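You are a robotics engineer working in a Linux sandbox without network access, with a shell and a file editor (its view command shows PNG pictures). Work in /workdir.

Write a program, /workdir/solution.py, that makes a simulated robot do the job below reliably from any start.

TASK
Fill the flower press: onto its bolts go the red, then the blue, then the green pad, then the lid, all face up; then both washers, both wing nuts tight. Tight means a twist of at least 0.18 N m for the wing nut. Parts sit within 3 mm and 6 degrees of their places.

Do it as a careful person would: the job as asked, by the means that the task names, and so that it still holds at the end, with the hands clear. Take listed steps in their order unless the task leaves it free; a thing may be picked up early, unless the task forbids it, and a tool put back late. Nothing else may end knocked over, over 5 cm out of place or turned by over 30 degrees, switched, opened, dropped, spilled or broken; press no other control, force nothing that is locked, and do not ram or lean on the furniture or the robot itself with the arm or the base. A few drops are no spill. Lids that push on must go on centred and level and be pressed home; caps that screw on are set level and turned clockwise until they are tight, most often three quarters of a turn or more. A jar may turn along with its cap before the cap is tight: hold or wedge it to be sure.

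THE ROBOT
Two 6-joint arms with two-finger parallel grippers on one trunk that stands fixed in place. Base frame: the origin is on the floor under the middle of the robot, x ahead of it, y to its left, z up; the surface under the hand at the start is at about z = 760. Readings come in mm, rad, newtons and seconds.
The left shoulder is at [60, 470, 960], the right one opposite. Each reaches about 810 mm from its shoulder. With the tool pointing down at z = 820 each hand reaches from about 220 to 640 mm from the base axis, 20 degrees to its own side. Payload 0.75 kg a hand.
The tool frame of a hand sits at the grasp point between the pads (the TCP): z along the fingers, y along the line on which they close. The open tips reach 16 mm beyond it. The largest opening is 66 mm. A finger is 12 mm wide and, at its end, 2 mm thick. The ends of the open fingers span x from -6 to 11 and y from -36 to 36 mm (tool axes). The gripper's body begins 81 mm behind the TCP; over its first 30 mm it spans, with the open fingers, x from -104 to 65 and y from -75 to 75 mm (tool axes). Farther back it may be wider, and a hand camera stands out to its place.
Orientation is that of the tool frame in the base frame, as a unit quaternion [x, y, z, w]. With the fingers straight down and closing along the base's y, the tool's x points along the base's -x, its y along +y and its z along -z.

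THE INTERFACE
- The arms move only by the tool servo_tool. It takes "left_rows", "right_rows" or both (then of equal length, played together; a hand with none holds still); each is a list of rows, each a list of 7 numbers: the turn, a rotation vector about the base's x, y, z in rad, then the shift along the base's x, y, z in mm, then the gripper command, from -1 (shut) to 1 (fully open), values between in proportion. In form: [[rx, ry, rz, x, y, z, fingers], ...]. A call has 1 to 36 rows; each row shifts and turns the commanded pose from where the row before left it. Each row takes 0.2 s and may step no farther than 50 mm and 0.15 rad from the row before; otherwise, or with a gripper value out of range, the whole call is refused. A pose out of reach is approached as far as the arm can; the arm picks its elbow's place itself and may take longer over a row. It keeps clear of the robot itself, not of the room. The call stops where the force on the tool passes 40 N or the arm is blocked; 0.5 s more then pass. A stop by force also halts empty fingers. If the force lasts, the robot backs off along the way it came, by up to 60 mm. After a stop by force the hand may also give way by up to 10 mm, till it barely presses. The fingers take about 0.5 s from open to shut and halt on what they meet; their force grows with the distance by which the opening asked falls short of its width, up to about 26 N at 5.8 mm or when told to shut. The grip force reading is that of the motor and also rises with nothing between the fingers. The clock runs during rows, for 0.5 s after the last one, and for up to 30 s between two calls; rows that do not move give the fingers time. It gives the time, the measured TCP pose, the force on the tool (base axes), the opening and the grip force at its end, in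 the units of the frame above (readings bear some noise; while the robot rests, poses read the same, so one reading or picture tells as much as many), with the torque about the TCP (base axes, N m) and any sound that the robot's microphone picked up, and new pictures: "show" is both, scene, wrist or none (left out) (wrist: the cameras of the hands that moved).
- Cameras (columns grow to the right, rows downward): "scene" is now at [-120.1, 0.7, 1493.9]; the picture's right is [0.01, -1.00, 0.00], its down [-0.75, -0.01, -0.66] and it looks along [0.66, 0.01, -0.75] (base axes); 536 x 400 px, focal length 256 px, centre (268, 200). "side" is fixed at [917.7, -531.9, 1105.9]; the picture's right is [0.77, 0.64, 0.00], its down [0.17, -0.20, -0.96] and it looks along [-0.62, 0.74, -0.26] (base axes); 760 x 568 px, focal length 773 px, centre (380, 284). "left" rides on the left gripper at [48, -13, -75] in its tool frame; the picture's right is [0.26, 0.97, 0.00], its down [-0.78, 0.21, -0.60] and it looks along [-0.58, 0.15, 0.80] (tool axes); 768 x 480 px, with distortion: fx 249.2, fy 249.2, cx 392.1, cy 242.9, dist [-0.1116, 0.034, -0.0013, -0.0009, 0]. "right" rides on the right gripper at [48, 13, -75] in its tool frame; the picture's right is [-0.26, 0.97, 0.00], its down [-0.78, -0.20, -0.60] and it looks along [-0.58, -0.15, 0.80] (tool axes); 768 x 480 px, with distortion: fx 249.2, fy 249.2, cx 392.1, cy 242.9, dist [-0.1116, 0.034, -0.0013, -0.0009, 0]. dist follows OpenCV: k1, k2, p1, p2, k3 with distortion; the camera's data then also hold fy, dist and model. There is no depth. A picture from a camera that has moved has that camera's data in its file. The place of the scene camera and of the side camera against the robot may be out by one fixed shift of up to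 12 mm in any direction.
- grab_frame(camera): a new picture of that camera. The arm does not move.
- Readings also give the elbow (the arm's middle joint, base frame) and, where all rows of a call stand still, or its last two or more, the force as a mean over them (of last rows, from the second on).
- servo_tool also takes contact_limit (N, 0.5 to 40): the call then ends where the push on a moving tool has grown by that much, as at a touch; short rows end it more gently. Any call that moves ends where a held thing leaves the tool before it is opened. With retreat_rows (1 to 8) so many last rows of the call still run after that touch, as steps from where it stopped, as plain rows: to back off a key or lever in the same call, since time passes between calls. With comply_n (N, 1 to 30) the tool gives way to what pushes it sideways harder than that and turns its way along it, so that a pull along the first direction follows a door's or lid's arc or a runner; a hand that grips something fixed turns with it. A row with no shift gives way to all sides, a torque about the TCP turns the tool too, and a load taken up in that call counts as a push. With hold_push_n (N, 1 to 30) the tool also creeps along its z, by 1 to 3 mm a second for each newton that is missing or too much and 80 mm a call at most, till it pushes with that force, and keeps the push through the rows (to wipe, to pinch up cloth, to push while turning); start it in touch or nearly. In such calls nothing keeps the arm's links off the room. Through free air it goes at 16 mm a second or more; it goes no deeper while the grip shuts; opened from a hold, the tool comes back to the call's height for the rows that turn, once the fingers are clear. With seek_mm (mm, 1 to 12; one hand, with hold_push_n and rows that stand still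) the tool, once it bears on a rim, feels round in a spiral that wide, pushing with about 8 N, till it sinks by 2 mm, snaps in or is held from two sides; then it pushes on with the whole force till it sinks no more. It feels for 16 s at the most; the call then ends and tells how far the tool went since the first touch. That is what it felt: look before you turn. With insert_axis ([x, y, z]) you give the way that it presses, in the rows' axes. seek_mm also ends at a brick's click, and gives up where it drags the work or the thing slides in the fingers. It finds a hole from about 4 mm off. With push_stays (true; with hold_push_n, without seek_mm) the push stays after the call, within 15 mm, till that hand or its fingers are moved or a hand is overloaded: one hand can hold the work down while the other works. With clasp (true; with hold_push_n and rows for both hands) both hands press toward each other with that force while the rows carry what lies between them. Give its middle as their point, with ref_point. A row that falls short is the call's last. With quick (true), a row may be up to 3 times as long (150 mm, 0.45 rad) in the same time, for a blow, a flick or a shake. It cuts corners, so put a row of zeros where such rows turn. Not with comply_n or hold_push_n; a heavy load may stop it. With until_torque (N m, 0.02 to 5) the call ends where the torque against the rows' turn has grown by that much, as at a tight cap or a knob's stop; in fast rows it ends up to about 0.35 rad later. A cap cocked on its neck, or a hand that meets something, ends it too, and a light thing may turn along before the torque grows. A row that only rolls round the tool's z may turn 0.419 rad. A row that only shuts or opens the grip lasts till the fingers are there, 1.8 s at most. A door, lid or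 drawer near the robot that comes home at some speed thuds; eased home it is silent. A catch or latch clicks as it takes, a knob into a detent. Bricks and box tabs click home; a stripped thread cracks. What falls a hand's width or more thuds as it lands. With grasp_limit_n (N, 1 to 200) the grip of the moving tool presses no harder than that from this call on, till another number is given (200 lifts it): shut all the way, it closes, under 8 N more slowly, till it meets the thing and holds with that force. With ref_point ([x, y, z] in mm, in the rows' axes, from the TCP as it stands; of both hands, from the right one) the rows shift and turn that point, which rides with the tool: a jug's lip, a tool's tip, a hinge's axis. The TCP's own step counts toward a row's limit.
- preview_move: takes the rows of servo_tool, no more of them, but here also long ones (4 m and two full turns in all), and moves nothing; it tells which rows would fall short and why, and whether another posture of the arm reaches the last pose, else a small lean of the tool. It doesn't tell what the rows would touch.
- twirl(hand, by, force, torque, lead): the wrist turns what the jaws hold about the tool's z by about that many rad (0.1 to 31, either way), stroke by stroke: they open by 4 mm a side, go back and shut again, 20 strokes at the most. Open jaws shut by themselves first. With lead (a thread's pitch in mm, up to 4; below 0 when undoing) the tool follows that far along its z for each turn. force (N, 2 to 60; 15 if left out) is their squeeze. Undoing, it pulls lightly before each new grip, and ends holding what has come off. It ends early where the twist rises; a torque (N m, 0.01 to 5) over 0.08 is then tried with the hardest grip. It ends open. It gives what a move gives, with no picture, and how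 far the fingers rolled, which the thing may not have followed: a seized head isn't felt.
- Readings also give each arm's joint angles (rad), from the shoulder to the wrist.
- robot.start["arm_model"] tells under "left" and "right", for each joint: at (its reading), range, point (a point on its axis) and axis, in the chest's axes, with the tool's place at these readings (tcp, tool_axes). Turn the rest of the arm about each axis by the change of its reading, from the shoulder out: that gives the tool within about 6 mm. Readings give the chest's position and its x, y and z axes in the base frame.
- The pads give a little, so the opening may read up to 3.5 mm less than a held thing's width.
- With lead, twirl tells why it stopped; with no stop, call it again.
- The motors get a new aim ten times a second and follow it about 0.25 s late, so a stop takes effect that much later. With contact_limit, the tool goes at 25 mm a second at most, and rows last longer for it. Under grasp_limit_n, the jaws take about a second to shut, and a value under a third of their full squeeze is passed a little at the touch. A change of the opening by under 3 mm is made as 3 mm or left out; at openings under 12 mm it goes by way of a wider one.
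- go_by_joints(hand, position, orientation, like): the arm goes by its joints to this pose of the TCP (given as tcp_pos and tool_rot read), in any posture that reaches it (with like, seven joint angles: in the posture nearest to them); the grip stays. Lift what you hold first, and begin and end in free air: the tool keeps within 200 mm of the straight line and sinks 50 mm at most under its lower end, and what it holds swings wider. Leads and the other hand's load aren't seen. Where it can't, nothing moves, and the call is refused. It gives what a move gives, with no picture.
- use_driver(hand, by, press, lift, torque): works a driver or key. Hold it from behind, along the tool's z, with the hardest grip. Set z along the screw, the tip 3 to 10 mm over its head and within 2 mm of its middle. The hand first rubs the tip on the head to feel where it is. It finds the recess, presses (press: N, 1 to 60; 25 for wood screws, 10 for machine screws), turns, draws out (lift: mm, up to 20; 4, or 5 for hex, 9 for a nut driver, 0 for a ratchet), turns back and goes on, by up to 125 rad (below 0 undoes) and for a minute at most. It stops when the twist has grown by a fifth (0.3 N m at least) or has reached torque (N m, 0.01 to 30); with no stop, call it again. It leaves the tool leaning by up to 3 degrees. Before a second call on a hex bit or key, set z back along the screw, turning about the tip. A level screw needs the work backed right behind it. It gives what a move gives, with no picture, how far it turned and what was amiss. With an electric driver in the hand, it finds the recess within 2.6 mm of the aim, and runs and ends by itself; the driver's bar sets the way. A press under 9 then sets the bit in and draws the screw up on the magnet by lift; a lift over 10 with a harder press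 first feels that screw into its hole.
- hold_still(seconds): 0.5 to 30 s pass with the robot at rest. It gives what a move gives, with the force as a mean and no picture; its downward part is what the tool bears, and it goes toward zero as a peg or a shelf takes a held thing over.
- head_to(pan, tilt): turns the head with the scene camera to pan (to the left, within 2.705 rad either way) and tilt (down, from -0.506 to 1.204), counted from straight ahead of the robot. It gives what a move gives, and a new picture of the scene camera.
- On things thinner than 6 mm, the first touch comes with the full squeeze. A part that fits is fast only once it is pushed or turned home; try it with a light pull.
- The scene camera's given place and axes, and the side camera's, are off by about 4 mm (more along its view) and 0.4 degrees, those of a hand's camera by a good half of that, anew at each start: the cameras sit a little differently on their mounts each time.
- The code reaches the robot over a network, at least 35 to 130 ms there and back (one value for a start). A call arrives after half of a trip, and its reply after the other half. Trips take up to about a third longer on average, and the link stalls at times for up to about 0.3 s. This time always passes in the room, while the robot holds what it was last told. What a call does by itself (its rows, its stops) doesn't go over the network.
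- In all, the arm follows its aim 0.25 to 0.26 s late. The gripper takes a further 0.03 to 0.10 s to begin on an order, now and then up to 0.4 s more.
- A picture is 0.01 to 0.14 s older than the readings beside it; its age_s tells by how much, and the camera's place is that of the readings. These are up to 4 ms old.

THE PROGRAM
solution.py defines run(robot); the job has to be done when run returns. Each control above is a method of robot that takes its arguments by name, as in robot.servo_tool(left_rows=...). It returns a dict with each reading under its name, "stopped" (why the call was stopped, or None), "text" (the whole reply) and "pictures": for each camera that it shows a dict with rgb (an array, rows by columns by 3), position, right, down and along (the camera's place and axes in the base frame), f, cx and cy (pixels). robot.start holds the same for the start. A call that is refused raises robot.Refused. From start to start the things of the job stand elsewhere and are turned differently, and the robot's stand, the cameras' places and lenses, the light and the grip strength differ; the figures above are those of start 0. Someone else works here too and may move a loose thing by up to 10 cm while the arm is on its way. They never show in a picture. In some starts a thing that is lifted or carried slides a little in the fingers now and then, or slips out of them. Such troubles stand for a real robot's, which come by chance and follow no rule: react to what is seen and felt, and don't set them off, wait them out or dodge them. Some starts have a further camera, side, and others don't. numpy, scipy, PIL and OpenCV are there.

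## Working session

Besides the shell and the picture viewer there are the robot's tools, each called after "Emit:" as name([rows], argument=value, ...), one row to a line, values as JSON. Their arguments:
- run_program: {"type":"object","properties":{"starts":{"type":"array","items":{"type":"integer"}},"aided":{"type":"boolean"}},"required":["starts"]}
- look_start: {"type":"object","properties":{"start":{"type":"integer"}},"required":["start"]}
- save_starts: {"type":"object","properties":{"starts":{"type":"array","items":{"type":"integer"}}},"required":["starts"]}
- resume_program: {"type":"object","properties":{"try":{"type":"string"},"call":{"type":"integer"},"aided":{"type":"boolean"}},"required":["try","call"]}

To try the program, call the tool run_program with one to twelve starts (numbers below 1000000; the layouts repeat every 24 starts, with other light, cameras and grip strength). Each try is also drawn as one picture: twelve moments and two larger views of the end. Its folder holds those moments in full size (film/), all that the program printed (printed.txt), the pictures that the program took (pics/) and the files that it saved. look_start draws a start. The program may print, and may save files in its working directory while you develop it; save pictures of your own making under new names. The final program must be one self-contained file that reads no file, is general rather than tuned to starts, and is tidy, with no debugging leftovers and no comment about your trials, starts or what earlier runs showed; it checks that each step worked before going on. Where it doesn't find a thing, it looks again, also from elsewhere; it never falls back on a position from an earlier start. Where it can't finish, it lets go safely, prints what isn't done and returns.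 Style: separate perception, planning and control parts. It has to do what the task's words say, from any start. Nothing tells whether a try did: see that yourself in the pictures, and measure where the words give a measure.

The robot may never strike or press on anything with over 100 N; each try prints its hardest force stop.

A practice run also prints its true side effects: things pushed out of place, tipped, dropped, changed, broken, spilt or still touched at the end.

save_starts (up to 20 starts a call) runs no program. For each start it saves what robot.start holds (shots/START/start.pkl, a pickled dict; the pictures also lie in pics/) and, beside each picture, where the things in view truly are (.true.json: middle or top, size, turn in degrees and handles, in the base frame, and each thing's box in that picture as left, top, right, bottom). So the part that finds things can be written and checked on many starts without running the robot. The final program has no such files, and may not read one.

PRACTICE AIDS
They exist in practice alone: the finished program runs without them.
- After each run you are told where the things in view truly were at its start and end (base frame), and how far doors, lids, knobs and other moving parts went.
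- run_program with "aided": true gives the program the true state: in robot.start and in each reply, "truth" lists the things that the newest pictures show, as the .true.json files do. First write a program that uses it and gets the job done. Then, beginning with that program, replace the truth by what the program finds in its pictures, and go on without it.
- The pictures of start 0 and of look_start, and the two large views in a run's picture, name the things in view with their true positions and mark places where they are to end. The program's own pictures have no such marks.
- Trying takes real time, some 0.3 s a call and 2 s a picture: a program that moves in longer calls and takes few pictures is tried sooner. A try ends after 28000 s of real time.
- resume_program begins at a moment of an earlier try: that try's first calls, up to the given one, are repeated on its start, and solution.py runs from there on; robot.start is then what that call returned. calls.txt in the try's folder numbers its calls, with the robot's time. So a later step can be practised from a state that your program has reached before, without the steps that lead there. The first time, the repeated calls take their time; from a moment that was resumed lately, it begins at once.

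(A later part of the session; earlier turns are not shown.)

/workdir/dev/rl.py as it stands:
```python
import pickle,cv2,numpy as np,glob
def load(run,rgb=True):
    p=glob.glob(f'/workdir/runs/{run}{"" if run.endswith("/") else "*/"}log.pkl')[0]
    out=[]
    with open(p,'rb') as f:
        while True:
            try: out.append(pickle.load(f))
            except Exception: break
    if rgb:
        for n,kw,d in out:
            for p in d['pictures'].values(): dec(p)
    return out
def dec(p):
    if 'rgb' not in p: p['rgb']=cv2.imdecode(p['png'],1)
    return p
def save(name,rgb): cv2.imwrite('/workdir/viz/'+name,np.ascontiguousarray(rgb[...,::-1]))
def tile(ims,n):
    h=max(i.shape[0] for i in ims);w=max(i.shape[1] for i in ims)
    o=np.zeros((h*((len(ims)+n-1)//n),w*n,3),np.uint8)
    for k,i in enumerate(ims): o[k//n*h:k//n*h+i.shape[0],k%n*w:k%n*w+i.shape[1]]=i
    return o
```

```bash
cd /workdir; cat src/65_handling.py
```

```text
# ======================================================================================
# Control 3: handling
# ======================================================================================

NUT_SINKS, PITCH = 2.7, 1.0         # how far a nut drops over its bolt before the thread begins
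TIGHT_READING = 0.33                # N m at the wrist: the 0.18 asked for, the joint's friction and a margin


class HoleSearch:
    """Where a bolt may be from where it was seen, given the places at which a part has failed to drop over it."""

    def __init__(self, catch):
        steps = np.arange(-25, 26) * catch / 5
        self.catch, self.offsets = catch, np.dstack(np.meshgrid(steps, steps, [0.0]))
        distance = np.linalg.norm(self.offsets, axis=2) / catch
        self.belief = np.exp(-0.5 * distance ** 2) + 0.03 * np.exp(-0.1 * distance ** 2)

    def best(self):
        return self.offsets.reshape(-1, 3)[ndimage.gaussian_filter(self.belief, 3).argmax()]

    def rule_out(self, offset):
        self.belief *= 1 - 0.85 * np.exp(-(flat_distance(self.offsets, offset) / self.catch) ** 4)


class Hands(Lookout):
    """Picks things up, sets them down, puts them over the bolts and turns the nuts."""

    def pick(self, move):
        arm, part = move.arm, move.part
        self.travel(arm, shifted(move.grip.tool, UP * 55))
        arm.open_to(max(move.grip.opening, 44))
        part.sure = False
        for height in (55, 20, 35):
            self.go_straight(arm, shifted(move.grip.tool, UP * height), 90)
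            if self.scene.track(self.look(arm), part) and height < 55:
                break
        else:
            raise Setback("the %s is no longer where it was" % part.name)
        grip = move.grip
        arm.open_to(grip.opening)
        self._lower_around(arm, grip)
        if not arm.shut_on(grip.widths):
            raise Setback("the fingers missed the %s" % part.name)
        hold = invert(arm.tool) @ part.pose
        across = apply(hold, part.shape.hull)[:, 1]
        arm.load = Load(part, shifted(hold, -Y_AXIS * (across.min() + across.max()) / 2), grip, part.pose)
        part.lose(part.middle)

    def _lower_around(self, arm, grip):
        for height, lift in ((12, 2.5), (0, 0.7)):
            self.go_straight(arm, shifted(grip.tool, UP * height), 40, learn=bool(height))
            if arm.settle(shifted(grip.tool, UP * height), FINGERTIP, 0.7 + height / 12, lift, tries=5) > 4 + height / 4:
                raise Setback("the %s hand is held up" % arm.side)
        if grip.bear:
            arm.bear_down(grip.bear)

    @staticmethod
    def check_load(arm):
        if not arm.holds(arm.load.grip.widths):
            raise Setback("the %s has slipped" % arm.load.part.name)

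    def let_go(self, arm):
        """Open and rise. The part is expected where it was held."""
        part, hold, grip, _ = arm.load
        self.scene.estimator.put(part, arm.tool @ hold, spread(1.5, 1.5, 0.02, 0.03))
        arm.load = None
        arm.open_to(grip.opening)
        self.go_straight(arm, shifted(arm.tool, UP * 45), learn=False)

    def put_down(self, arm, goal):
        tool = goal @ invert(arm.load.hold)
        self.travel(arm, shifted(tool, UP * 10))
        self.check_load(arm)
        self.go_straight(arm, shifted(tool, UP * 1.5), 25)
        arm.settle(shifted(tool, UP * 1.5), FINGERTIP, 3, 1.2, 0.05, tries=3)
        arm.bear_down(1.5)
        self.let_go(arm)

    def carry(self, move):
        self.pick(move)
        self.put_down(move.arm, move.goal)

    def _put_back(self, arm):
        part, hold, grip, origin = arm.load
        now, before = (apply(T, part.shape.hull)[:, 2].min() for T in (grip.tool @ hold, origin))
        self.put_down(arm, shifted(grip.tool @ hold, UP * max(before - now, 0)))

    def _free(self, arm):
        if arm.load and arm.opening < 1:
            tips = apply(arm.tool, FINGERTIP)
            arm.load.part.lose(np.append(tips[:2], self.scene.surface_under(tips)[0] + 7))
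            arm.load = None
        if arm.load and arm.load.origin is not None:
            with contextlib.suppress(Setback):
                self._put_back(arm)
        if arm.load:
            self.let_go(arm)
        elif apply(arm.tool, FINGERTIP)[2] < OVERHEAD:
            arm.open_to(min(max(arm.fingers, arm.opening + 14), FULL_OPENING))
            self.go_straight(arm, shifted(arm.tool, UP * 50), learn=False)

    def free_hands(self):
        """Put back what is carried, let go of all else and rise clear."""
        for arm in self.arms.values():
            with contextlib.suppress(Setback):
                if not arm.holds_press:
                    self._free(arm)
        with contextlib.suppress(Setback):
            self.release_press()

    # ---- Over the bolts

    def _see_load(self, arm, view):
        """Measure the load's pose in the hand; returns whether it has slid."""
        self.check_load(arm)
        hold, slid = self.scene.held_pose(view, arm.load.part.shape, arm.load.hold)
        if hold is not None:
            arm.load = arm.load._replace(hold=hold)
        return slid

    def _tool_for(self, arm, place, shift):
        """The tool's pose that has the load at `place` in the frame of the press, then shifted."""
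        return shifted(self.scene.press.pose @ place @ invert(arm.load.hold), shift)

    def _see_bolts(self, arm, place, bolts):
        scene, press = self.scene, self.scene.press
        points = apply(press.pose, [point + rim for bolt in bolts for point in (bolt.tip, bolt.foot + UP * bolt.seat)
                                    for rim in 6 * circle(4)])
        scene.estimator.loosen(press, spread(0.5, 0.05, 0.001, 0.004))
        peeks = self.planner.peeks(arm, self.cameras[arm.side], self._tool_for(arm, place, UP * 11), points)
        self.travel(arm, peeks[0])
        seen = False
        for tool in peeks:
            self.go_straight(arm, tool, 90)
            view = self.look(arm)
            self._see_load(arm, view)
            seen = scene.track(view, press)
            seen |= any([scene.track_bolt(view, bolt) for bolt in bolts])
        if not seen:
            press.sure = False
            raise Setback("the press is no longer where it was")

    def _touch_down(self, arm, tool, catch, depth):
        """Bring the load just over its place and bear down. Returns how far from there it landed."""
        point = arm.load.hold[:3, 3]
        self.go_straight(arm, shifted(tool, UP * 6), learn=False)
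        arc = arm.shoulder_arc(point)[0]
        spin = 0.03 if arm.load.part.shape.small else 0.005
        arm.settle(shifted(tool, arc * 3.5), point, catch, 1.4, spin, tries=4)
        height = -arm.miss(tool, point)[2]
        arm.settle(shifted(tool, arc * height), point, 0.4 * catch, 1.0, spin)
        landing = -arm.miss(tool, point)[:3]
        arm.bear_down(landing[2] + depth)
        return landing - arc * landing[2]

    def depth_on(self, arm, bolts):
        """How far the load's underside is below the tips of the bolts, at the least."""
        return apply(invert(arm.tool @ arm.load.hold) @ self.scene.press.pose, [bolt.tip for bolt in bolts])[:, 2].min()

    def put_over(self, arm, place, bolts, catch, depth):
        """Get the load's holes over the bolts. At `place` its underside is level with their tips; it drops
        over them from up to `catch` off, and then by at least `depth`."""
        search = HoleSearch(catch)
        for attempt in range(12):
            if attempt % 4 == 0:
                self._see_bolts(arm, place, bolts)
            offset = search.best()
            search.rule_out(offset + self._touch_down(arm, self._tool_for(arm, place, offset), catch, depth + 3))
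            if self._see_load(arm, self.look(arm)):
                search = HoleSearch(catch)
            if self.depth_on(arm, bolts) > 0.6 * depth:
                return
            self.go_straight(arm, shifted(arm.tool, UP * 7), 30, learn=False)
        raise Setback("the %s won't go over the bolt" % arm.load.part.name)

    def lower_load(self, arm, seat):
        """Down along the bolts until the load is at `seat` in the frame of the press."""
        step = -arm.miss(self._tool_for(arm, seat, 0), arm.load.hold[:3, 3])[:3] * [0.5, 0.5, 1]
        for _ in range(3):
            self.go_straight(arm, shifted(arm.tool, -step), 25, learn=False)
            self.check_load(arm)
            step = -arm.miss(self._tool_for(arm, seat, 0), arm.load.hold[:3, 3])[2] * UP
            if step[2] < 1.8:
                return
        if step[2] > 5:
            raise Setback("the %s sticks on the bolts" % arm.load.part.name)

    # ---- The press

    def hold_press(self, move):
        """Grip the base, slide it to the move's goal and hold it down there."""
        arm, press = move.arm, self.scene.press
        self.pick(move)
        hold, arm.load, arm.holds_press = arm.load.hold, None, True
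        self._note_press(arm.tool @ hold)
        tool = move.goal @ invert(press.pose) @ arm.tool
        if flat_distance(tool[:3, 3], arm.tool[:3, 3]) > 3:
            self.go_straight(arm, tool, 50, learn=False)
            arm.settle(tool, FINGERTIP, 3, 3, 0.03, tries=2)
        self.go_straight(arm, shifted(arm.tool, -UP * 8), 20, learn=False)
        self._note_press(arm.tool @ hold)

    def _note_press(self, T):
        self.scene.estimator.put(self.scene.press, level_pose(*T[:2, 3], TABLE_Z, yaw_of(T)), spread(1.2, 0.2, 0.005, 0.012))

    def release_press(self):
        for arm in (arm for arm in self.arms.values() if arm.holds_press):
            arm.holds_press = False
            arm.follow([arm.q], learn=False)
            arm.open_to(SLAB_OPENING)
            self.go_straight(arm, shifted(arm.tool, UP * 60), learn=False)
            self._note_press(self.scene.press.pose)
            self.scene.press.sure = self.scene.track(self.look(arm), self.scene.press)

    def slide_press(self, move):
        self.hold_press(move)
        self.release_press()

    # ---- Turning a nut

    def _turn(self, arm, tool, hub, end, step, push):
        """Turn the gripped nut clockwise until the last joint is at `end` or the nut is tight. Returns whether it is."""
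        angle, firm = end - arm.wrist, 0
        path = self.planner.stroke(arm, shifted(tool, -UP * push), hub, angle)
        for piece in np.array_split(path, min(int(abs(angle) / step) + 1, len(path))):
            arm.follow(list(piece), learn=False, rest=False)
            self.check_load(arm)
            firm = firm + 1 if arm.torque[2] > TIGHT_READING - 0.04 else 0
            if arm.torque[2] > TIGHT_READING and (firm > 1 or arm.twist > TIGHT_READING):
                return True
        return False

    def _release_nut(self, arm, z):
        """Relax the wrist, open, and note where the nut is on its bolt."""
        arm.follow([arm.q], learn=False, rest=False)
        nut, T = arm.load.part, arm.tool @ arm.load.hold
        arm.load = None
        self.scene.estimator.put(nut, level_pose(*T[:2, 3], z, yaw_of(T)), spread(1.0, 0.3, 0.01, 0.08))
        arm.open_to(Nut.size + 14)

    def start_nut(self, arm, bolt):
        """Put the held nut over the bolt and turn it as far as the wrist goes, so that the thread takes."""
        for _ in range(3):
            tip = apply(self.scene.press.pose, bolt.tip)
            tool = hub_tool(tip, self.planner.azimuth_at(arm, tip, WRIST_TURN - 20 * DEG))
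            place = invert(self.scene.press.pose) @ level_pose(*tip, yaw_of(tool @ arm.load.hold))
            self.put_over(arm, place, [bolt], 0.55, NUT_SINKS)
            angle, origin, arm.load = arm.wrist + WRIST_TURN, arm.load.origin, arm.load._replace(origin=None)
            self._turn(arm, arm.tool, (arm.tool @ arm.load.hold)[:3, 3], -WRIST_TURN, 7.0, 3.0)
            if self.depth_on(arm, [bolt]) > 0.6 * NUT_SINKS:
                self._release_nut(arm, tip[2] - NUT_SINKS - PITCH * angle / (2 * np.pi))
                return
            arm.load = arm.load._replace(origin=origin)
        raise Setback("the thread won't take the nut")

    def _over_nut(self, arm, nut):
        """The tool's pose at which a stroke begins."""
        hub = nut.pose[:3, 3]
        middle = self.planner.azimuth_at(arm, hub, STROKE_END[arm.side] + 110 * DEG)
        return hub_tool(hub, middle + wrap(yaw_of(nut.pose) - middle, np.pi))

    def return_to_nut(self, arm, nut, T):
        """Lower the open hand around a nut that is already on its bolt, at about the pose T."""
        self.scene.estimator.put(nut, T, spread(1.5, 0.5, 0.02, 0.1))
        self.travel(arm, shifted(self._over_nut(arm, nut), UP * 30))
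        arm.open_to(Nut.size + 14)
        if not self.scene.track(self.look(arm), nut):
            nut.sure = False
            raise Setback("the wing nut is no longer on its bolt")
        self.go_straight(arm, self._over_nut(arm, nut), 40)

    def turn_nut(self, arm, nut, seat):
        """One stroke: turn the open hand back, grip the hub and turn on. Returns whether the nut is tight."""
        start = self.planner.joints(arm, self._over_nut(arm, nut))
        back = self.planner.stroke(arm, self._over_nut(arm, nut), nut.pose[:3, 3], arm.wrist - arm.kin.sense * start[5])
        arm.follow(back[-2::-1] + [start])
        nut.sure = False
        self.scene.track(self.look(arm), nut)
        tool, hub = self._over_nut(arm, nut), nut.pose[:3, 3]
        grip = Grip(tool, Nut.size + 14, held_widths(Nut.width), 0)
        if arm.settle(tool, FINGERTIP, 0.8, 1.2, 0.06, tries=5) > 4 or not arm.shut_on(grip.widths):
            raise Setback("the fingers missed the nut's hub")
        arm.load = Load(nut, invert(tool) @ nut.pose, grip, None)
        before, near_seat = arm.wrist, hub[2] < seat + 1.3
        tight = self._turn(arm, tool, hub, STROKE_END[arm.side], 0.45 if near_seat else 7.0, 1.0)
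        self._release_nut(arm, max(seat, hub[2] - PITCH * (before - arm.wrist) / (2 * np.pi)))
        return tight and hub[2] < seat + 2
```

```bash
cd /workdir; cat src/70_job.py; cat dev/trace.py dev/play.py
```

```text
# ======================================================================================
# The job
# ======================================================================================

class Job:
    """Each step first looks how things stand, so it can be taken up again after a setback."""

    def __init__(self, robot):
        self.hands = Hands(robot)
        self.scene, self.planner, self.arms = self.hands.scene, self.hands.planner, self.hands.arms
        self.press, self.bolts = self.scene.press, self.scene.press.shape.bolts
        self.home, self.surveys = None, itertools.count()

    def steps(self):
        scene = self.scene
        yield "find the parts", self.survey
        for slab in (*scene.pads, scene.lid):
            yield "put the %s on" % slab.name, functools.partial(self.stack, slab)
        yield "find both washers", functools.partial(self.share_out, scene.washers)
        for side in SIDES:
            yield "put the %s washer on" % side, functools.partial(self.fit_washer, side)
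        yield "find both wing nuts", functools.partial(self.share_out, scene.nuts)
        yield "stand the wing nuts up", functools.partial(self.stand_nuts, SIDES)
        for side in reversed(SIDES):
            yield "tighten the %s wing nut" % side, functools.partial(self.fasten, side)
        yield "slide the press back to its place", self.slide_home

    def survey(self):
        self.hands.survey(next(self.surveys))

    def share_out(self, parts):
        """Sort two like parts by side."""
        for part in parts:
            if part.pose is None:
                self.hands.locate(part)
        parts.sort(key=lambda part: -part.middle[1])

    def _note_home(self):
        if self.home is None:
            self.home = self.press.pose

    def _make_room(self, part, plan):
        """Slide the press out of the way of a move that `plan` can't find so far."""
        self.hands.locate(self.press)
        self._note_home()
        move = self.planner.make_room(plan)
        if not move:
            part.sure = False
            raise Setback("no hand can get at the %s" % part.name)
        self.hands.slide_press(move)

    # ---- Pads, lid and washers

    def _sits_at(self, part, seat):
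        """Does the part lie level at this point of the press?"""
        T = invert(self.press.pose) @ part.pose
        in_line = part.shape.small or abs(wrap(yaw_of(T), np.pi)) < 3 * DEG
        return np.linalg.norm(T[:3, 3] - seat) < 3 and tilt_of(T) < 5 * DEG and in_line

    def _fit(self, move, bolts, catch):
        hands, arm = self.hands, move.arm
        seat = invert(self.press.pose) @ move.goal
        hands.pick(move)
        hands.put_over(arm, shifted(seat, UP * (BOLT_TOP - seat[2, 3])), bolts, catch, 5.0)
        hands.lower_load(arm, seat)
        hands.let_go(arm)
        move.part.sure = self.scene.track(hands.look(arm), move.part)
        if not self._sits_at(move.part, seat[:3, 3]):
            move.part.sure = self.press.sure = False

    def _fill(self, part, seat, turns, grips_for, bolts, catch, relay):
        """Get the part to its seat on the press; `relay` plans a move that brings it nearer first."""
        def direct():
            goals = turned_goals(self.press.pose @ pose(seat), turns)
            return tilt_of(part.pose) < 35 * DEG and self.planner.choose(self.arms.values(), part, grips_for, goals)

        for attempt in range(6):
            self.hands.locate(part)
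            self.hands.locate(self.press)
            if self._sits_at(part, seat):
                part.lose(None)
                return
            move = direct()
            detour = (not move or move.cost > 4 + 3 * attempt) and relay()
            if detour and (not move or detour.cost + 2 < move.cost):
                self.hands.carry(detour)
            elif move:
                self._fit(move, bolts, catch)
            else:
                self._make_room(part, lambda: direct() or relay())
        raise Setback("the %s doesn't sit in its place" % part.name)

    def stack(self, slab):
        self._fill(slab, UP * self.press.shape.height, 2, slab_grips, self.bolts.values(), 1.6,
                   lambda: self.planner.relay_slab(slab))
        self.press.shape.add_slab(slab.shape)

    def fit_washer(self, side):
        washer, bolt = self.scene.washers[SIDES.index(side)], self.bolts[side]
        user = min(self.arms.values(), key=lambda arm: flat_distance(apply(self.press.pose, bolt.foot), arm.kin.shoulder))
        self._fill(washer, bolt.foot + UP * bolt.seat, 24, upright_grips, [bolt], 0.55,
                   lambda: self.planner.relay(washer, user))
        bolt.add_washer()

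    # ---- Wing nuts

    def _nut_for(self, side):
        return self.scene.nuts[SIDES.index(side)]

    def _hub_move(self, side):
        nut = self._nut_for(side)
        return self.planner.choose([self.arms[side]], nut, hub_grips, [Goal(nut.pose, 0)])

    def _stands_ready(self, side):
        """Is the nut upright, where its hand can take it from straight above, and out of the press's way?"""
        nut = self._nut_for(side)
        self.hands.locate(nut)
        return tilt_of(nut.pose) < 10 * DEG and self.planner.waiting_room(nut.middle, self.arms[side]) > 26 and self._hub_move(side)

    def stand_nuts(self, sides):
        def relay():
            return next(filter(None, (self.planner.relay(self._nut_for(side), self.arms[side]) for side in sides)), None)

        for _ in range(9):
            sides = [side for side in sides if not self._stands_ready(side)]
            if not sides:
                return
            move = relay()
            if move:
                self.hands.carry(move)
            else:
                self._make_room(self._nut_for(sides[0]), relay)
        raise Setback("a wing nut won't stand")

    def _hold_press_for(self, worker, bolt):
        """The other hand slides the press into the worker's reach and holds it there."""
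        planner, holder = self.planner, self.planner.other(worker)
        self._note_home()
        move = planner.choose([holder], self.press, functools.partial(press_grips, bolt=bolt),
                              planner.press_goals(worker, bolt, self.home))
        if not move:
            raise Setback("the press is out of the %s hand's reach" % holder.side)
        self.hands.hold_press(move)

    def fasten(self, side):
        hands, arm, bolt, nut = self.hands, self.arms[side], self.bolts[side], self._nut_for(side)
        hands.locate(self.press)
        hands.locate(nut)
        on_press = invert(self.press.pose) @ nut.pose
        if flat_distance(on_press[:3, 3], bolt.foot) < 4 and tilt_of(on_press) < 15 * DEG:
            self._hold_press_for(arm, bolt)
            hands.return_to_nut(arm, nut, self.press.pose @ on_press)
        else:
            self.stand_nuts([side])
            self._hold_press_for(arm, bolt)
            move = self._hub_move(side)
            if not move:
                raise Setback("the hand can't get at the wing nut")
            hands.pick(move)
            hands.start_nut(arm, bolt)
        if not any(hands.turn_nut(arm, nut, TABLE_Z + bolt.seat) for _ in range(22)):
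            raise Setback("the wing nut doesn't get tight")
        nut.lose(None)
        bolt.add_nut()
        hands.free_hands()

    def slide_home(self):
        for _ in range(3):
            self.hands.locate(self.press)
            step = step_between(self.press.pose, self.home)
            if np.linalg.norm(step[:2]) < 12 and abs(step[5]) < 8 * DEG:
                return
            move = self.planner.slide([Goal(nudged(self.press.pose, step * share), 15 * (1 - share))
                                       for share in (1, 0.9, 0.75, 0.5)])
            if move:
                self.hands.slide_press(move)
        if flat_distance(self.press.pose[:3, 3], self.home[:3, 3]) > 35:
            raise Setback("the press can't be slid back")


def persist(robot, hands, name, step):
    """Try a step a few times, with the hands freed after each setback."""
    for _ in range(7):
        try:
            step()
            return True
        except (Setback, robot.Refused, np.linalg.LinAlgError) as setback:
            print("Setback in '%s': %s" % (name, setback))
            hands.free_hands()
    return False


def run(robot):
    job = Job(robot)
    steps = list(job.steps())
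    while steps and persist(robot, job.hands, *steps[0]):
        steps.pop(0)
    for arm in job.arms.values():
        with contextlib.suppress(Setback):
            job.hands.park(arm)
    print("Not done: " + "; ".join(name for name, _ in steps) if steps else "The press is filled and both wing nuts are tight.")

import time as _time
np.set_printoptions(precision=2,suppress=True,linewidth=200)
_G={'log':None,'t':0,'d':0}
def _ps(T):
    return 'None' if T is None else '(%.1f %.1f %.1f y%.1f t%.1f)'%(*T[:3,3],yaw_of(T)/DEG,tilt_of(T)/DEG)
def _say(*a): print('%4d %5.0f %s'%(_G['log'].n-1,_G['t'],' '*_G['d'])+' '.join(str(x) for x in a),flush=True,file=_G.get('f'))
def _tr(cls,name,before=None,after=None):
    f=getattr(cls,name)
    def g(s,*a,**k):
        if before: _say(name,before(s,*a,**k)); _G['d']+=1
        try: r=f(s,*a,**k)
        finally: _G['d']-=bool(before)
        if after:
            m=after(s,r,*a,**k)
            if m: _say(name,'->',m)
        return r
    setattr(cls,name,g)
_ln=lambda T:round(-np.arcsin(T[2,0])/DEG)
def _rd(s,r,reply): _G['t']=reply.get('clock',0)
_tr(Lookout,'_read',None,_rd)
_tr(Lookout,'survey',lambda s,v:v,lambda s,r,v:'\n'+'\n'.join('      %s %s %s'%(p.name,_ps(p.pose),p.sure) for p in s.scene.known())+'\n'+'\n'.join('      %s %s'%(a.kin.offsets/DEG,a.kin.stand) for a in s.arms.values()))
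_tr(Lookout,'inspect',lambda s,p,pt:'%s %s'%(p.name,pt))
_tr(Scene,'_accept',None,lambda s,r,p,m,e:'%s %s %.2f %s'%(p.name,r,m.support,_ps(m.pose)))
_tr(Scene,'_follow',None,lambda s,r,v,p,sh,pl:s.bare_votes.any() and '%s %s %s'%(p.name,type(sh).__name__,r and '%.2f n%.0f d%s'%(r.support,r.amount,step_between(p.pose,r.pose)*[1,1,1,57,57,57])))
_tr(Estimator,'absorb',None,lambda s,r,p,*a:not r and _G['t']>150 and p.name+' REJECTED')
_tr(Scene,'held_pose',None,lambda s,r,v,sh,e:'None' if r[0] is None else '%s %s'%(step_between(e,r[0])*[1,1,1,57,57,57],r[1]))
_tr(Hands,'pick',lambda s,m:'%s %s %s %s c%.1f lean %d/%d goal %s'%(m.arm.side,m.part.name,_ps(m.part.pose),getattr(m.grips_for,'__name__','press'),m.cost,_ln(m.grip.tool),_ln(m.goal@invert(m.part.pose)@m.grip.tool),_ps(m.goal)))
_tr(Hands,'_lower_around',None,lambda s,r,a,g:'miss %s'%(a.miss(g.tool,FINGERTIP)*[1,1,1,57,57,57]))
_tr(Arm,'shut_on',None,lambda s,r,w:'%s %.1f'%(r,s.opening))
_tr(Hands,'_touch_down',None,lambda s,r,a,t,*k:'landing %s miss %s F%s'%(r[:2],a.miss(t,a.load.hold[:3,3])*[1,1,1,57,57,57],a.force))
_tr(Hands,'depth_on',None,lambda s,r,*a:'%.1f'%r)
_tr(Arm,'reset_aim',None,lambda s,r:'%s %s'%(s.side,s.adrift))
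_tr(Hands,'let_go',lambda s,a:_ps(a.tool@a.load.hold))
_tr(Hands,'_turn',None,lambda s,r,a,t,hub,*k:'%s wrist %.0f tq %.2f twist %.2f open %.1f z %.1f hub %.1f'%(r,a.wrist/DEG,a.torque[2],a.twist,a.opening,(a.tool@a.load.hold)[2,3],hub[2]))
_tr(Hands,'hold_press',None,lambda s,r,*a:_ps(s.scene.press.pose))
_print=print
def print(*a,**k):
    _print(*a,**k)
    if 'file' not in k and 'f' in _G: _say('!!',*a)
_persist=persist
def persist(robot,hands,name,step):
    _say('==',name,'cpu %.0f'%_time.process_time()); return _persist(robot,hands,name,step)
_run=run
def run(robot):
    _G['log']=robot if type(robot).__name__=='Playback' else _Log(robot)
    if _G['log'] is not robot: _G['f']=open('trace.txt','w')
    _run(_G['log']); _say('end cpu %.0f'%_time.process_time())
"exec this with RUN set: loads the run's own solution; play(upto) replays it"
import sys,time; sys.path.insert(0,'/workdir/dev')
from rl import *
import os; os.chdir('/tmp')
exec(compile(open(f'/workdir/runs/{RUN}/solution.py').read(),f'/workdir/runs/{RUN}/solution.py','exec'))
_s=open('/workdir/dev/core.py').read(); exec(_s[_s.index('def draw'):_s.index('def calibrated')]); exec(_s[_s.index('TN='):_s.index('def toest')])
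class Stop(BaseException): pass
class Playback:
    class Refused(Exception): pass
    def __init__(s,upto):
        s.L=load(RUN+'/',False); s.start=s.L[0][2]; s.n=1; s.upto=upto; s.truth=None
        for p in s.start['pictures'].values(): dec(p)
    def __getattr__(s,name):
        def g(**kw):
            if s.n>min(s.upto,len(s.L)-1): raise Stop
            n,k,d=s.L[s.n]; assert n==name,(s.n,n,name); s.n+=1
            if 'refused' in d: raise s.Refused(d['refused'])
            if d.get('truth'): s.truth=d['truth']
            return {**d,'pictures':{c:dec(dict(p)) for c,p in d['pictures'].items()}}
        return g
_ji=Job.__init__
def _j(s,r):
    global job; job=s; _ji(s,r)
Job.__init__=_j
def play(upto=1e9,quiet=True):
    global PB,_say
    if quiet: _say=lambda *a:None
    PB=Playback(upto)
    try: run(PB)
    except Stop: pass
```

```bash
cd /workdir; grep -n "==\|!!" runs/025_start26/trace.txt | cut -c1-200; awk '/== put the lid/{f=1} f' runs/025_start26/trace.txt | head -50 | cut -c1-200
```

```text
1:   0     0 == find the parts cpu 0
5:  71   136 !! Setback in 'find the parts': the views don't agree
29: 139   272 == put the red pad on cpu 59
48: 173   358 == put the blue pad on cpu 62
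67: 204   422 == put the green pad on cpu 64
86: 236   482 == put the lid on cpu 67
120: 303   591 !! Setback in 'put the lid on': the press is no longer where it was
139: 354   691 !! Setback in 'put the lid on': the press is no longer where it was
158: 400   785 !! Setback in 'put the lid on': the press is no longer where it was
177: 445   876 !! Setback in 'put the lid on': the press is no longer where it was
196: 492   970 !! Setback in 'put the lid on': the press is no longer where it was
215: 537  1062 !! Setback in 'put the lid on': the press is no longer where it was
234: 586  1159 !! Setback in 'put the lid on': the press is no longer where it was
236: 594  1182 !! Not done: put the lid on; find both washers; put the left washer on; put the right washer on; find both wing nuts; stand the wing nuts up; tighten the right wing nut; tighten the lef
 236   482 == put the lid on cpu 67
 236   482 pick right lid (499.8 -203.5 760.5 y96.2 t0.1) slab_grips c2.3 lean 40/40 goal (490.7 69.8 800.7 y90.8 t0.1)
 242   498  _follow -> lid Slab 0.91 n90 d[-0.54 -0.59 -0.78 -0.1  -0.01  0.26]
 245   500  _follow -> lid Slab 0.93 n104 d[-0.2   0.32 -0.49  0.02  0.33  0.06]
 247   504  _lower_around -> miss [-0.11  0.03  0.08 -0.15 -0.08  0.  ]
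 248   506  shut_on -> True 49.1
 252   514 held_pose -> [ 2.28 -0.16  2.03 -0.1   2.79 -0.08] False
 252   514 _follow -> press Press None
 252   514 _follow -> press Bolt None
 252   514 _follow -> press Bolt 0.51 n8 d[ 1.08 -1.76 -0.66  0.15  0.05  0.34]
 255   519 held_pose -> [-0.01 -0.05  0.16 -0.01  0.04  0.04] False
 255   519 _follow -> press Press 0.79 n46 d[-2.04  0.47  0.45 -0.28  0.01 -0.51]
 255   519 _follow -> press Bolt 0.47 n10 d[-0.6   0.24 -0.04 -0.01 -0.02  0.26]
 255   519 _follow -> press Bolt None
 260   531 _touch_down -> landing [0.04 0.51] miss [-0.87 -0.8  -0.26 -0.4  -0.    0.54] F[-0.8 -1.7  0.7]
 262   532 held_pose -> [ 0.12 -0.02  0.07  0.04  0.36 -0.03] False
 262   532 depth_on -> -0.1
 274   551 _touch_down -> landing [-0.   -0.12] miss [ 0.46  0.21 -0.14 -0.61  0.5  -0.04] F[1.5 1.5 1.9]
 276   552 held_pose -> [ 0.16  0.02 -0.04 -0.03  0.64  0.05] False
 276   552 depth_on -> -0.1
 283   564 _touch_down -> landing [-0.53 -0.49] miss [ 0.84  0.89  2.47 -0.14  0.22 -0.09] F[1.5 1.3 0.2]
 285   565 held_pose -> [-0.25 -0.01 -0.11 -0.02 -0.84  0.08] False
 285   565 depth_on -> 1.0
 293   578 _touch_down -> landing [ 0.2  -0.55] miss [-0.52 -0.2  -0.03 -0.14  0.13  0.13] F[-0.7 -0.7  2.8]
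 295   579 held_pose -> [-0.02  0.01  0.03 -0.05  0.09  0.03] False
 295   579 depth_on -> -0.1
 300   586 held_pose -> [ 0.02 -0.02  0.03  0.05  0.04 -0.02] False
 300   586 _follow -> press Press None
 300   586 _follow -> press Bolt 0.48 n5 d[ 0.52 -0.13 -0.18 -0.05  0.01 -0.19]
 300   586 _follow -> press Bolt None
 303   591 held_pose -> [ 0.    0.01 -0.01  0.   -0.   -0.02] False
 303   591 _follow -> press Press None
 303   591 _follow -> press Bolt None
 303   591 _follow -> press Bolt None
 303   591 !! Setback in 'put the lid on': the press is no longer where it was
 306   600 let_go (499.3 -203.1 764.4 y96.7 t3.2)
 310   609 inspect lid [ 499.28 -202.39  776.43]
 319   624 _accept -> lid True 0.84 (499.8 -203.4 760.5 y96.6 t0.5)
 319   624 inspect press [491.31  69.03 800.69]
 330   648 _accept -> press True 0.75 (489.9 68.7 759.8 y90.9 t0.3)
 330   648 pick right lid (499.8 -203.4 760.5 y96.6 t0.5) slab_grips c2.2 lean 40/40 goal (489.7 68.8 800.8 y90.9 t0.3)
 336   663  _follow -> lid Slab 0.91 n89 d[-0.45 -0.23 -0.36  0.17 -0.27  0.12]
 339   666  _follow -> lid Slab 0.94 n107 d[ 0.02  0.64 -0.38  0.1   0.13  0.07]
 346   676  _lower_around -> miss [-0.49 -0.81 -0.52  0.27  0.15 -0.22]
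 347   678  shut_on -> True 49.1
 351   687 held_pose -> [ 0.21 -0.18  0.11  0.05 -0.13 -0.4 ] False
 351   687 _follow -> press Press None
 351   687 _follow -> press Bolt 0.44 n6 d[ 0.41 -0.06 -0.06 -0.02  0.   -0.08]
 351   687 _follow -> press Bolt 0.83 n13 d[-0.27  0.02  0.   -0.02  0.02 -0.06]
 354   691 held_pose -> [ 0.    0.02 -0.07 -0.08 -0.01  0.07] False
```

```bash
cd /workdir; cat dev/sh.py dev/lg.py; cat dev/ed.py; sed -n '/def draw/,/def calibrated/p' dev/core.py
```

```text
import sys; sys.path.insert(0,'/workdir/dev')
from rl import *
L=load(sys.argv[1],False); ims=[]
for a in sys.argv[2:]:
    i,*c=a.split(','); im=dec(list(L[int(i)][2]['pictures'].values())[-1])['rgb']
    if c:
        x,y,w=map(int,c); h=w*480//768; im=cv2.resize(cv2.getRectSubPix(im,(w,h),(x+.5,y+.5)),(768,480),interpolation=cv2.INTER_CUBIC)
    im=im[:480].copy(); cv2.putText(im,i,(5,25),0,0.9,(255,255,0),2); ims.append(im)
save('a.png',tile(ims,2))
exec(open('/workdir/dev/core.py').read())
L=load(sys.argv[1],False); h={'l':'left','r':'right'}[sys.argv[2]]
for a in sys.argv[3:]:
    i,j=map(int,(a+'-'+a).split('-')[:2])
    for k in range(i,j+1):
        n,kw,d=L[k]
        if h+'_tcp_pos' not in d:
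            print(k,n,[(t['name'][-6:],t['centre'],t['yaw'],t.get('tilt')) for t in d.get('truth') or [] if t['name'] in ('wing nut',)]); continue
        rows=kw.get(h+'_rows'); 
        print(k,n[:5],len(rows or []),np.round(d[h+'_tcp_pos'],1),'F',np.round(d[h+'_force']),'T',np.array(d[h+'_wrist_torque']),'o',d[h+'_opening'],'q',np.round(np.array(d[h+'_joint angles'])[JOINTS]/DEG,1),(d['stopped'] or '')[:60])
def sub(f,a,b):
    import glob
    f=glob.glob('/workdir/src/%s*'%f)[0] if '/' not in f else f
    s=open(f).read(); assert s.count(a)==1,(f,s.count(a),a); open(f,'w').write(s.replace(a,b))
def redef(f,name,new):
    "replace a whole def or class"
    import glob,ast
    f=glob.glob('/workdir/src/%s*'%f)[0]; s=open(f).read(); L=s.split('\n')
    cls,_,fn=name.rpartition('.'); t=ast.parse(s)
    if cls: t=[n for n in t.body if getattr(n,'name',0)==cls][0]
    ns=[n for n in ast.walk(t) if isinstance(n,(ast.FunctionDef,ast.ClassDef)) and n.name==fn]; assert len(ns)==1,(name,len(ns)); n=ns[0]
    a=min([n.lineno]+[d.lineno for d in n.decorator_list])-1
    if new.strip(): L[a:n.end_lineno]=new.strip('\n').split('\n')
    else: L[a:n.end_lineno+1]=[]
    open(f,'w').write('\n'.join(L))
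def draw(v,items,at=None,w=None,out=320,text=None):
    if at is None: k=1;o=np.zeros(2);im=v.rgb.clip(0,255).astype(np.uint8)
    else:
        u=v.pixels(np.array([at]))[0]; n=int(max(249*w/np.linalg.norm(at-v.eye),20)); k=out/n; o=u-(n-1)/2
        im=cv2.resize(cv2.getRectSubPix(v.rgb.clip(0,255).astype(np.uint8),(n,n),tuple(np.clip(u,-100,900).tolist())),(out,out),interpolation=cv2.INTER_CUBIC)
    for sh,T,col in items:
        for u in v.expected_edges(sh,T).pixel: cv2.circle(im,tuple((((u-o+.5)*k-.5)*16).round().astype(int).tolist()),10,col,-1,cv2.LINE_AA,4)
    if text: cv2.putText(im,text,(3,16),0,.5,(255,0,0),1,cv2.LINE_AA)
    return im
def calibrated(run):
```

```bash
cd /workdir; python3 dev/sh.py 025_start26/ 252 255 300 303
```

```text
(no output)
```

View /workdir/viz/a.png

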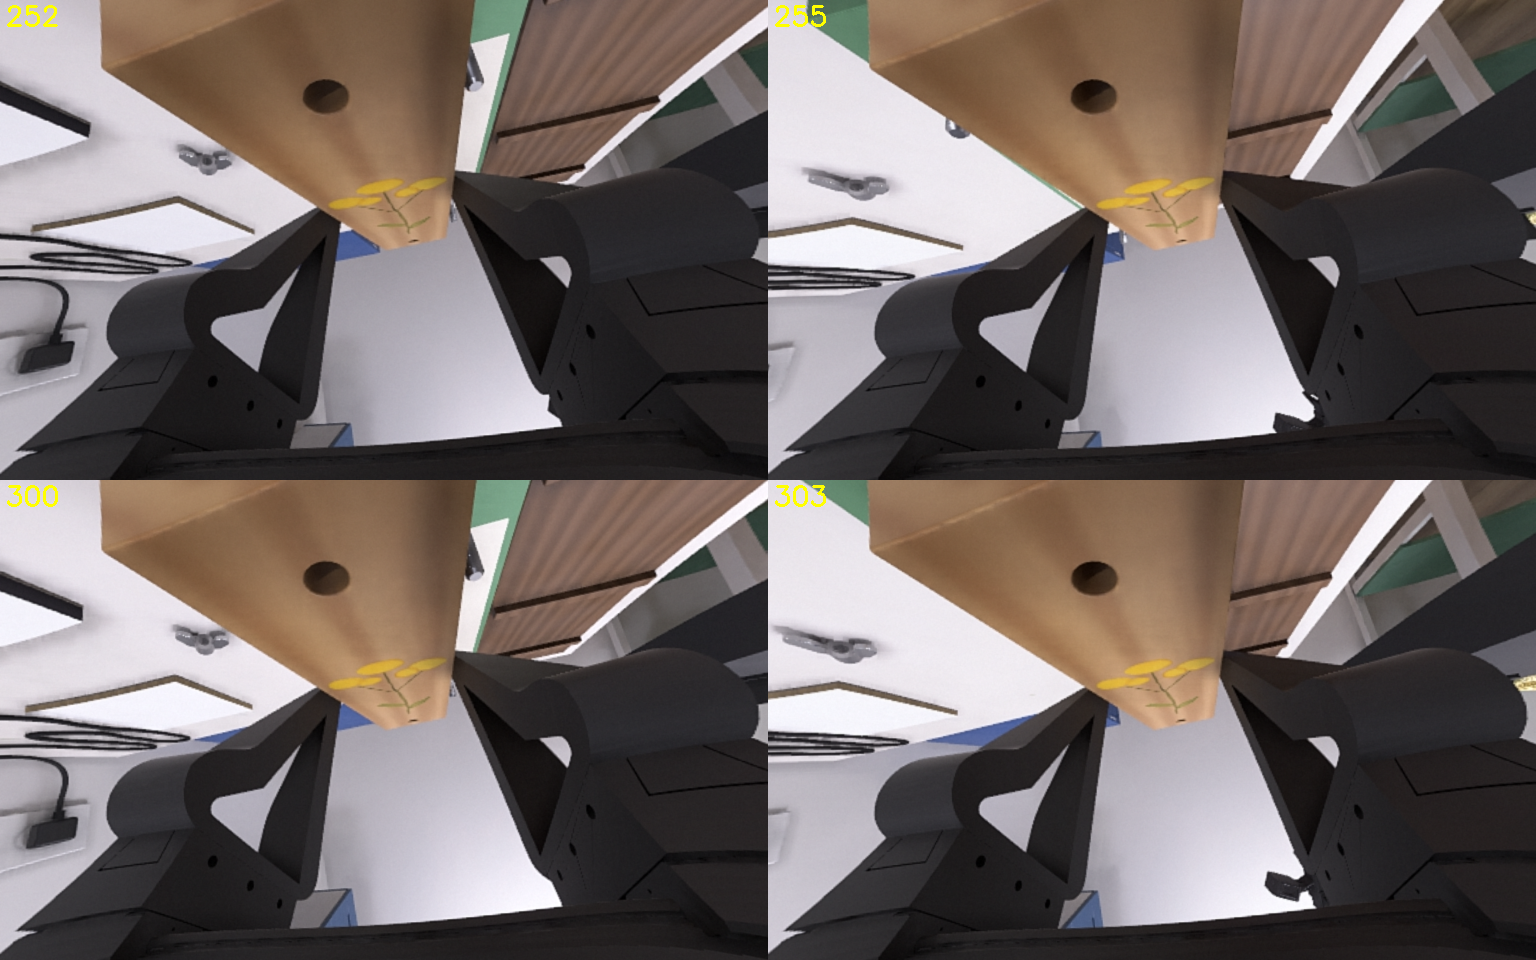

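```bash
cd /workdir; for s in 25 26 27 32 36 37 39 40 42 44; do echo "# $s"; grep -E "pick .* (pad|lid) " runs/025_start$s/trace.txt | head -6 | cut -c1-150; done
```

```text
# 25
  71   141 pick left red pad (287.9 -10.1 773.1 y86.3 t0.1) slab_grips c0.8 lean 10/10 goal (456.1 96.8 773.9 y89.5 t0.1)
 103   219 pick left blue pad (379.8 198.8 773.0 y86.3 t0.0) slab_grips c0.2 lean 15/15 goal (455.6 96.9 782.8 y-90.5 t0.1)
 137   285 pick left green pad (301.8 203.8 772.9 y86.3 t0.1) slab_grips c0.2 lean 15/15 goal (455.8 97.2 791.9 y-90.4 t0.1)
 171   349 pick left lid (365.3 -93.4 770.5 y98.7 t6.2) slab_grips c0.5 lean 19/25 goal (455.9 97.7 800.9 y89.7 t0.0)
# 26
 139   272 pick left red pad (338.7 -39.8 773.1 y90.7 t0.0) slab_grips c0.1 lean 15/15 goal (491.5 69.2 773.7 y90.7 t0.1)
 173   358 pick left blue pad (414.0 175.3 773.2 y90.7 t0.2) slab_grips c0.2 lean 15/15 goal (491.3 69.3 782.7 y-89.4 t0.0)
 204   422 pick left green pad (336.0 174.4 773.1 y90.7 t0.2) slab_grips c0.2 lean 15/15 goal (490.7 69.4 791.7 y-89.4 t0.1)
 236   482 pick right lid (499.8 -203.5 760.5 y96.2 t0.1) slab_grips c2.3 lean 40/40 goal (490.7 69.8 800.7 y90.8 t0.1)
 330   648 pick right lid (499.8 -203.4 760.5 y96.6 t0.5) slab_grips c2.2 lean 40/40 goal (489.7 68.8 800.8 y90.9 t0.3)
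 381   748 pick right lid (498.5 -203.4 760.3 y97.5 t0.3) slab_grips c2.2 lean 40/40 goal (489.9 68.7 800.9 y90.9 t0.6)
# 27
  90   186 pick left red pad (280.5 8.7 773.1 y89.2 t0.2) slab_grips c0.1 lean 10/10 goal (436.8 115.1 773.7 y90.5 t0.2)
 128   263 pick left blue pad (361.8 221.9 773.2 y89.1 t0.1) slab_grips c0.2 lean 15/15 goal (436.6 115.4 782.8 y-89.5 t0.1)
 162   326 pick left green pad (283.7 223.1 773.1 y89.1 t0.2) slab_grips c0.2 lean 15/15 goal (436.4 115.7 791.8 y-89.3 t0.1)
 190   380 pick right lid (437.0 -61.0 767.3 y0.8 t3.4) slab_grips c2.4 lean 37/40 goal (436.1 116.0 800.8 y90.9 t0.1)
 241   484 pick right lid (437.5 -62.4 767.5 y-0.3 t3.3) slab_grips c2.2 lean 37/40 goal (436.2 114.8 800.7 y90.8 t0.1)
 291   588 pick right lid (440.3 -62.2 767.3 y0.7 t3.4) slab_grips c2.3 lean 37/40 goal (436.0 114.9 800.7 y90.8 t0.2)
# 32
  81   188 pick left red pad (338.6 -55.1 773.1 y88.4 t0.4) slab_grips c0.4 lean 20/20 goal (501.8 52.0 773.8 y87.8 t0.0)
 112   259 pick left blue pad (422.4 156.8 773.1 y88.4 t0.1) slab_grips c0.3 lean 20/20 goal (501.7 52.1 782.8 y87.7 t0.1)
 141   307 pick left green pad (344.4 159.0 773.1 y88.4 t0.1) slab_grips c0.3 lean 20/20 goal (501.7 52.4 791.8 y-92.2 t0.2)
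 169   362 pick right lid (421.4 -191.3 766.5 y93.0 t4.4) slab_grips c1.8 lean 36/40 goal (501.2 53.1 800.8 y-92.3 t0.2)
# 36
  80   181 pick left red pad (290.1 -2.7 773.2 y91.3 t0.1) slab_grips c0.1 lean 15/15 goal (444.7 101.5 773.9 y87.7 t0.0)
 110   249 pick left blue pad (363.2 213.4 773.1 y91.3 t0.1) slab_grips c0.2 lean 15/15 goal (444.4 101.7 782.9 y-92.3 t0.1)
 145   312 pick left green pad (285.2 211.5 772.9 y91.3 t0.1) slab_grips c0.2 lean 15/15 goal (443.5 102.8 791.9 y-92.1 t0.1)
 193   397 pick left lid (458.5 -34.3 767.6 y-2.5 t9.5) slab_grips c0.7 lean 28/30 goal (484.9 100.8 801.0 y-91.4 t0.0)
# 37
  80   184 pick left red pad (333.5 -35.4 773.1 y87.7 t0.1) slab_grips c0.4 lean 20/20 goal (502.7 60.9 773.8 y85.0 t0.1)
 123   283 pick left red pad (334.0 -31.6 773.4 y87.7 t0.2) slab_grips c0.4 lean 20/20 goal (495.4 57.0 773.8 y78.5 t0.1)
 154   340 pick left blue pad (420.1 175.7 773.0 y87.7 t0.1) slab_grips c0.4 lean 20/20 goal (495.0 57.6 782.9 y78.5 t0.1)
 185   395 pick left green pad (342.1 178.8 773.1 y87.7 t0.1) slab_grips c0.4 lean 20/20 goal (495.1 57.9 791.9 y-101.5 t0.1)
 223   466 pick right lid (411.9 -38.3 772.6 y87.7 t0.4) slab_grips c1.6 lean 35/35 goal (493.8 58.7 800.9 y78.6 t0.1)
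# 39
  99   240 pick left red pad (339.5 -38.0 773.2 y91.1 t0.0) slab_grips c1.1 lean 20/20 goal (519.3 62.9 773.8 y84.7 t0.2)
 131   303 pick left blue pad (413.5 177.7 773.1 y91.1 t0.1) slab_grips c0.9 lean 25/25 goal (519.2 63.2 782.7 y-95.4 t0.3)
 193   413 pick left green pad (335.5 176.3 773.0 y91.1 t0.2) slab_grips c0.8 lean 30/30 goal (519.4 63.9 791.6 y-95.4 t0.3)
 225   478 pick right lid (491.3 -189.4 759.6 y177.9 t0.2) slab_grips c3.4 lean 40/40 goal (519.1 64.3 800.6 y-95.1 t0.3)
# 40
  90   216 pick left red pad (283.4 -11.3 773.1 y89.2 t0.1) slab_grips c2.0 lean 5/5 goal (467.7 77.8 773.7 y-85.7 t0.1)
 126   308 pick left blue pad (364.4 201.8 773.1 y89.2 t0.0) slab_grips c0.2 lean 15/15 goal (467.5 77.9 782.7 y-85.7 t0.0)
 156   365 pick left green pad (286.4 202.9 773.1 y89.2 t0.1) slab_grips c0.2 lean 15/15 goal (467.4 77.9 791.7 y-85.9 t0.0)
 186   420 pick left lid (348.5 -80.1 771.7 y91.2 t7.9) slab_grips c0.5 lean 17/25 goal (466.9 78.0 800.7 y93.8 t0.1)
# 42
  81   185 pick left red pad (284.4 -69.1 772.8 y90.1 t0.0) slab_grips c0.1 lean 15/15 goal (452.7 66.0 774.0 y101.5 t0.1)
 112   256 pick left blue pad (362.0 145.3 773.3 y90.1 t0.1) slab_grips c0.2 lean 15/15 goal (452.4 65.9 783.1 y-78.6 t0.2)
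 142   312 pick left green pad (284.0 145.2 772.9 y90.1 t0.1) slab_grips c0.2 lean 15/15 goal (452.4 66.1 792.2 y-78.5 t0.2)
 175   370 pick left lid (362.6 -69.2 772.6 y90.1 t0.4) slab_grips c0.2 lean 20/20 goal (452.6 66.0 801.2 y101.4 t0.3)
# 44
  81   186 pick left red pad (283.0 -29.5 773.0 y88.5 t0.2) slab_grips c0.1 lean 15/15 goal (444.8 113.8 773.8 y90.1 t0.2)
 119   279 pick left blue pad (366.9 182.7 773.2 y88.5 t0.1) slab_grips c0.2 lean 15/15 goal (444.4 113.8 782.8 y-90.0 t0.2)
 153   341 pick left green pad (288.8 184.8 773.1 y88.5 t0.1) slab_grips c0.2 lean 15/15 goal (444.3 114.5 791.8 y-90.0 t0.2)
 185   400 pick left lid (389.4 -132.2 767.8 y89.2 t5.3) slab_grips c2.2 lean 35/40 goal (443.9 114.9 800.9 y90.0 t0.1)
 231   496 pick left lid (389.4 -132.9 767.9 y88.8 t5.3) slab_grips c2.3 lean 35/40 goal (443.2 116.6 800.9 y90.2 t0.7)
 282   599 pick right lid (390.5 -133.9 767.9 y87.9 t5.3) slab_grips c2.5 lean 35/40 goal (443.1 116.5 800.9 y-89.8 t0.9)
```

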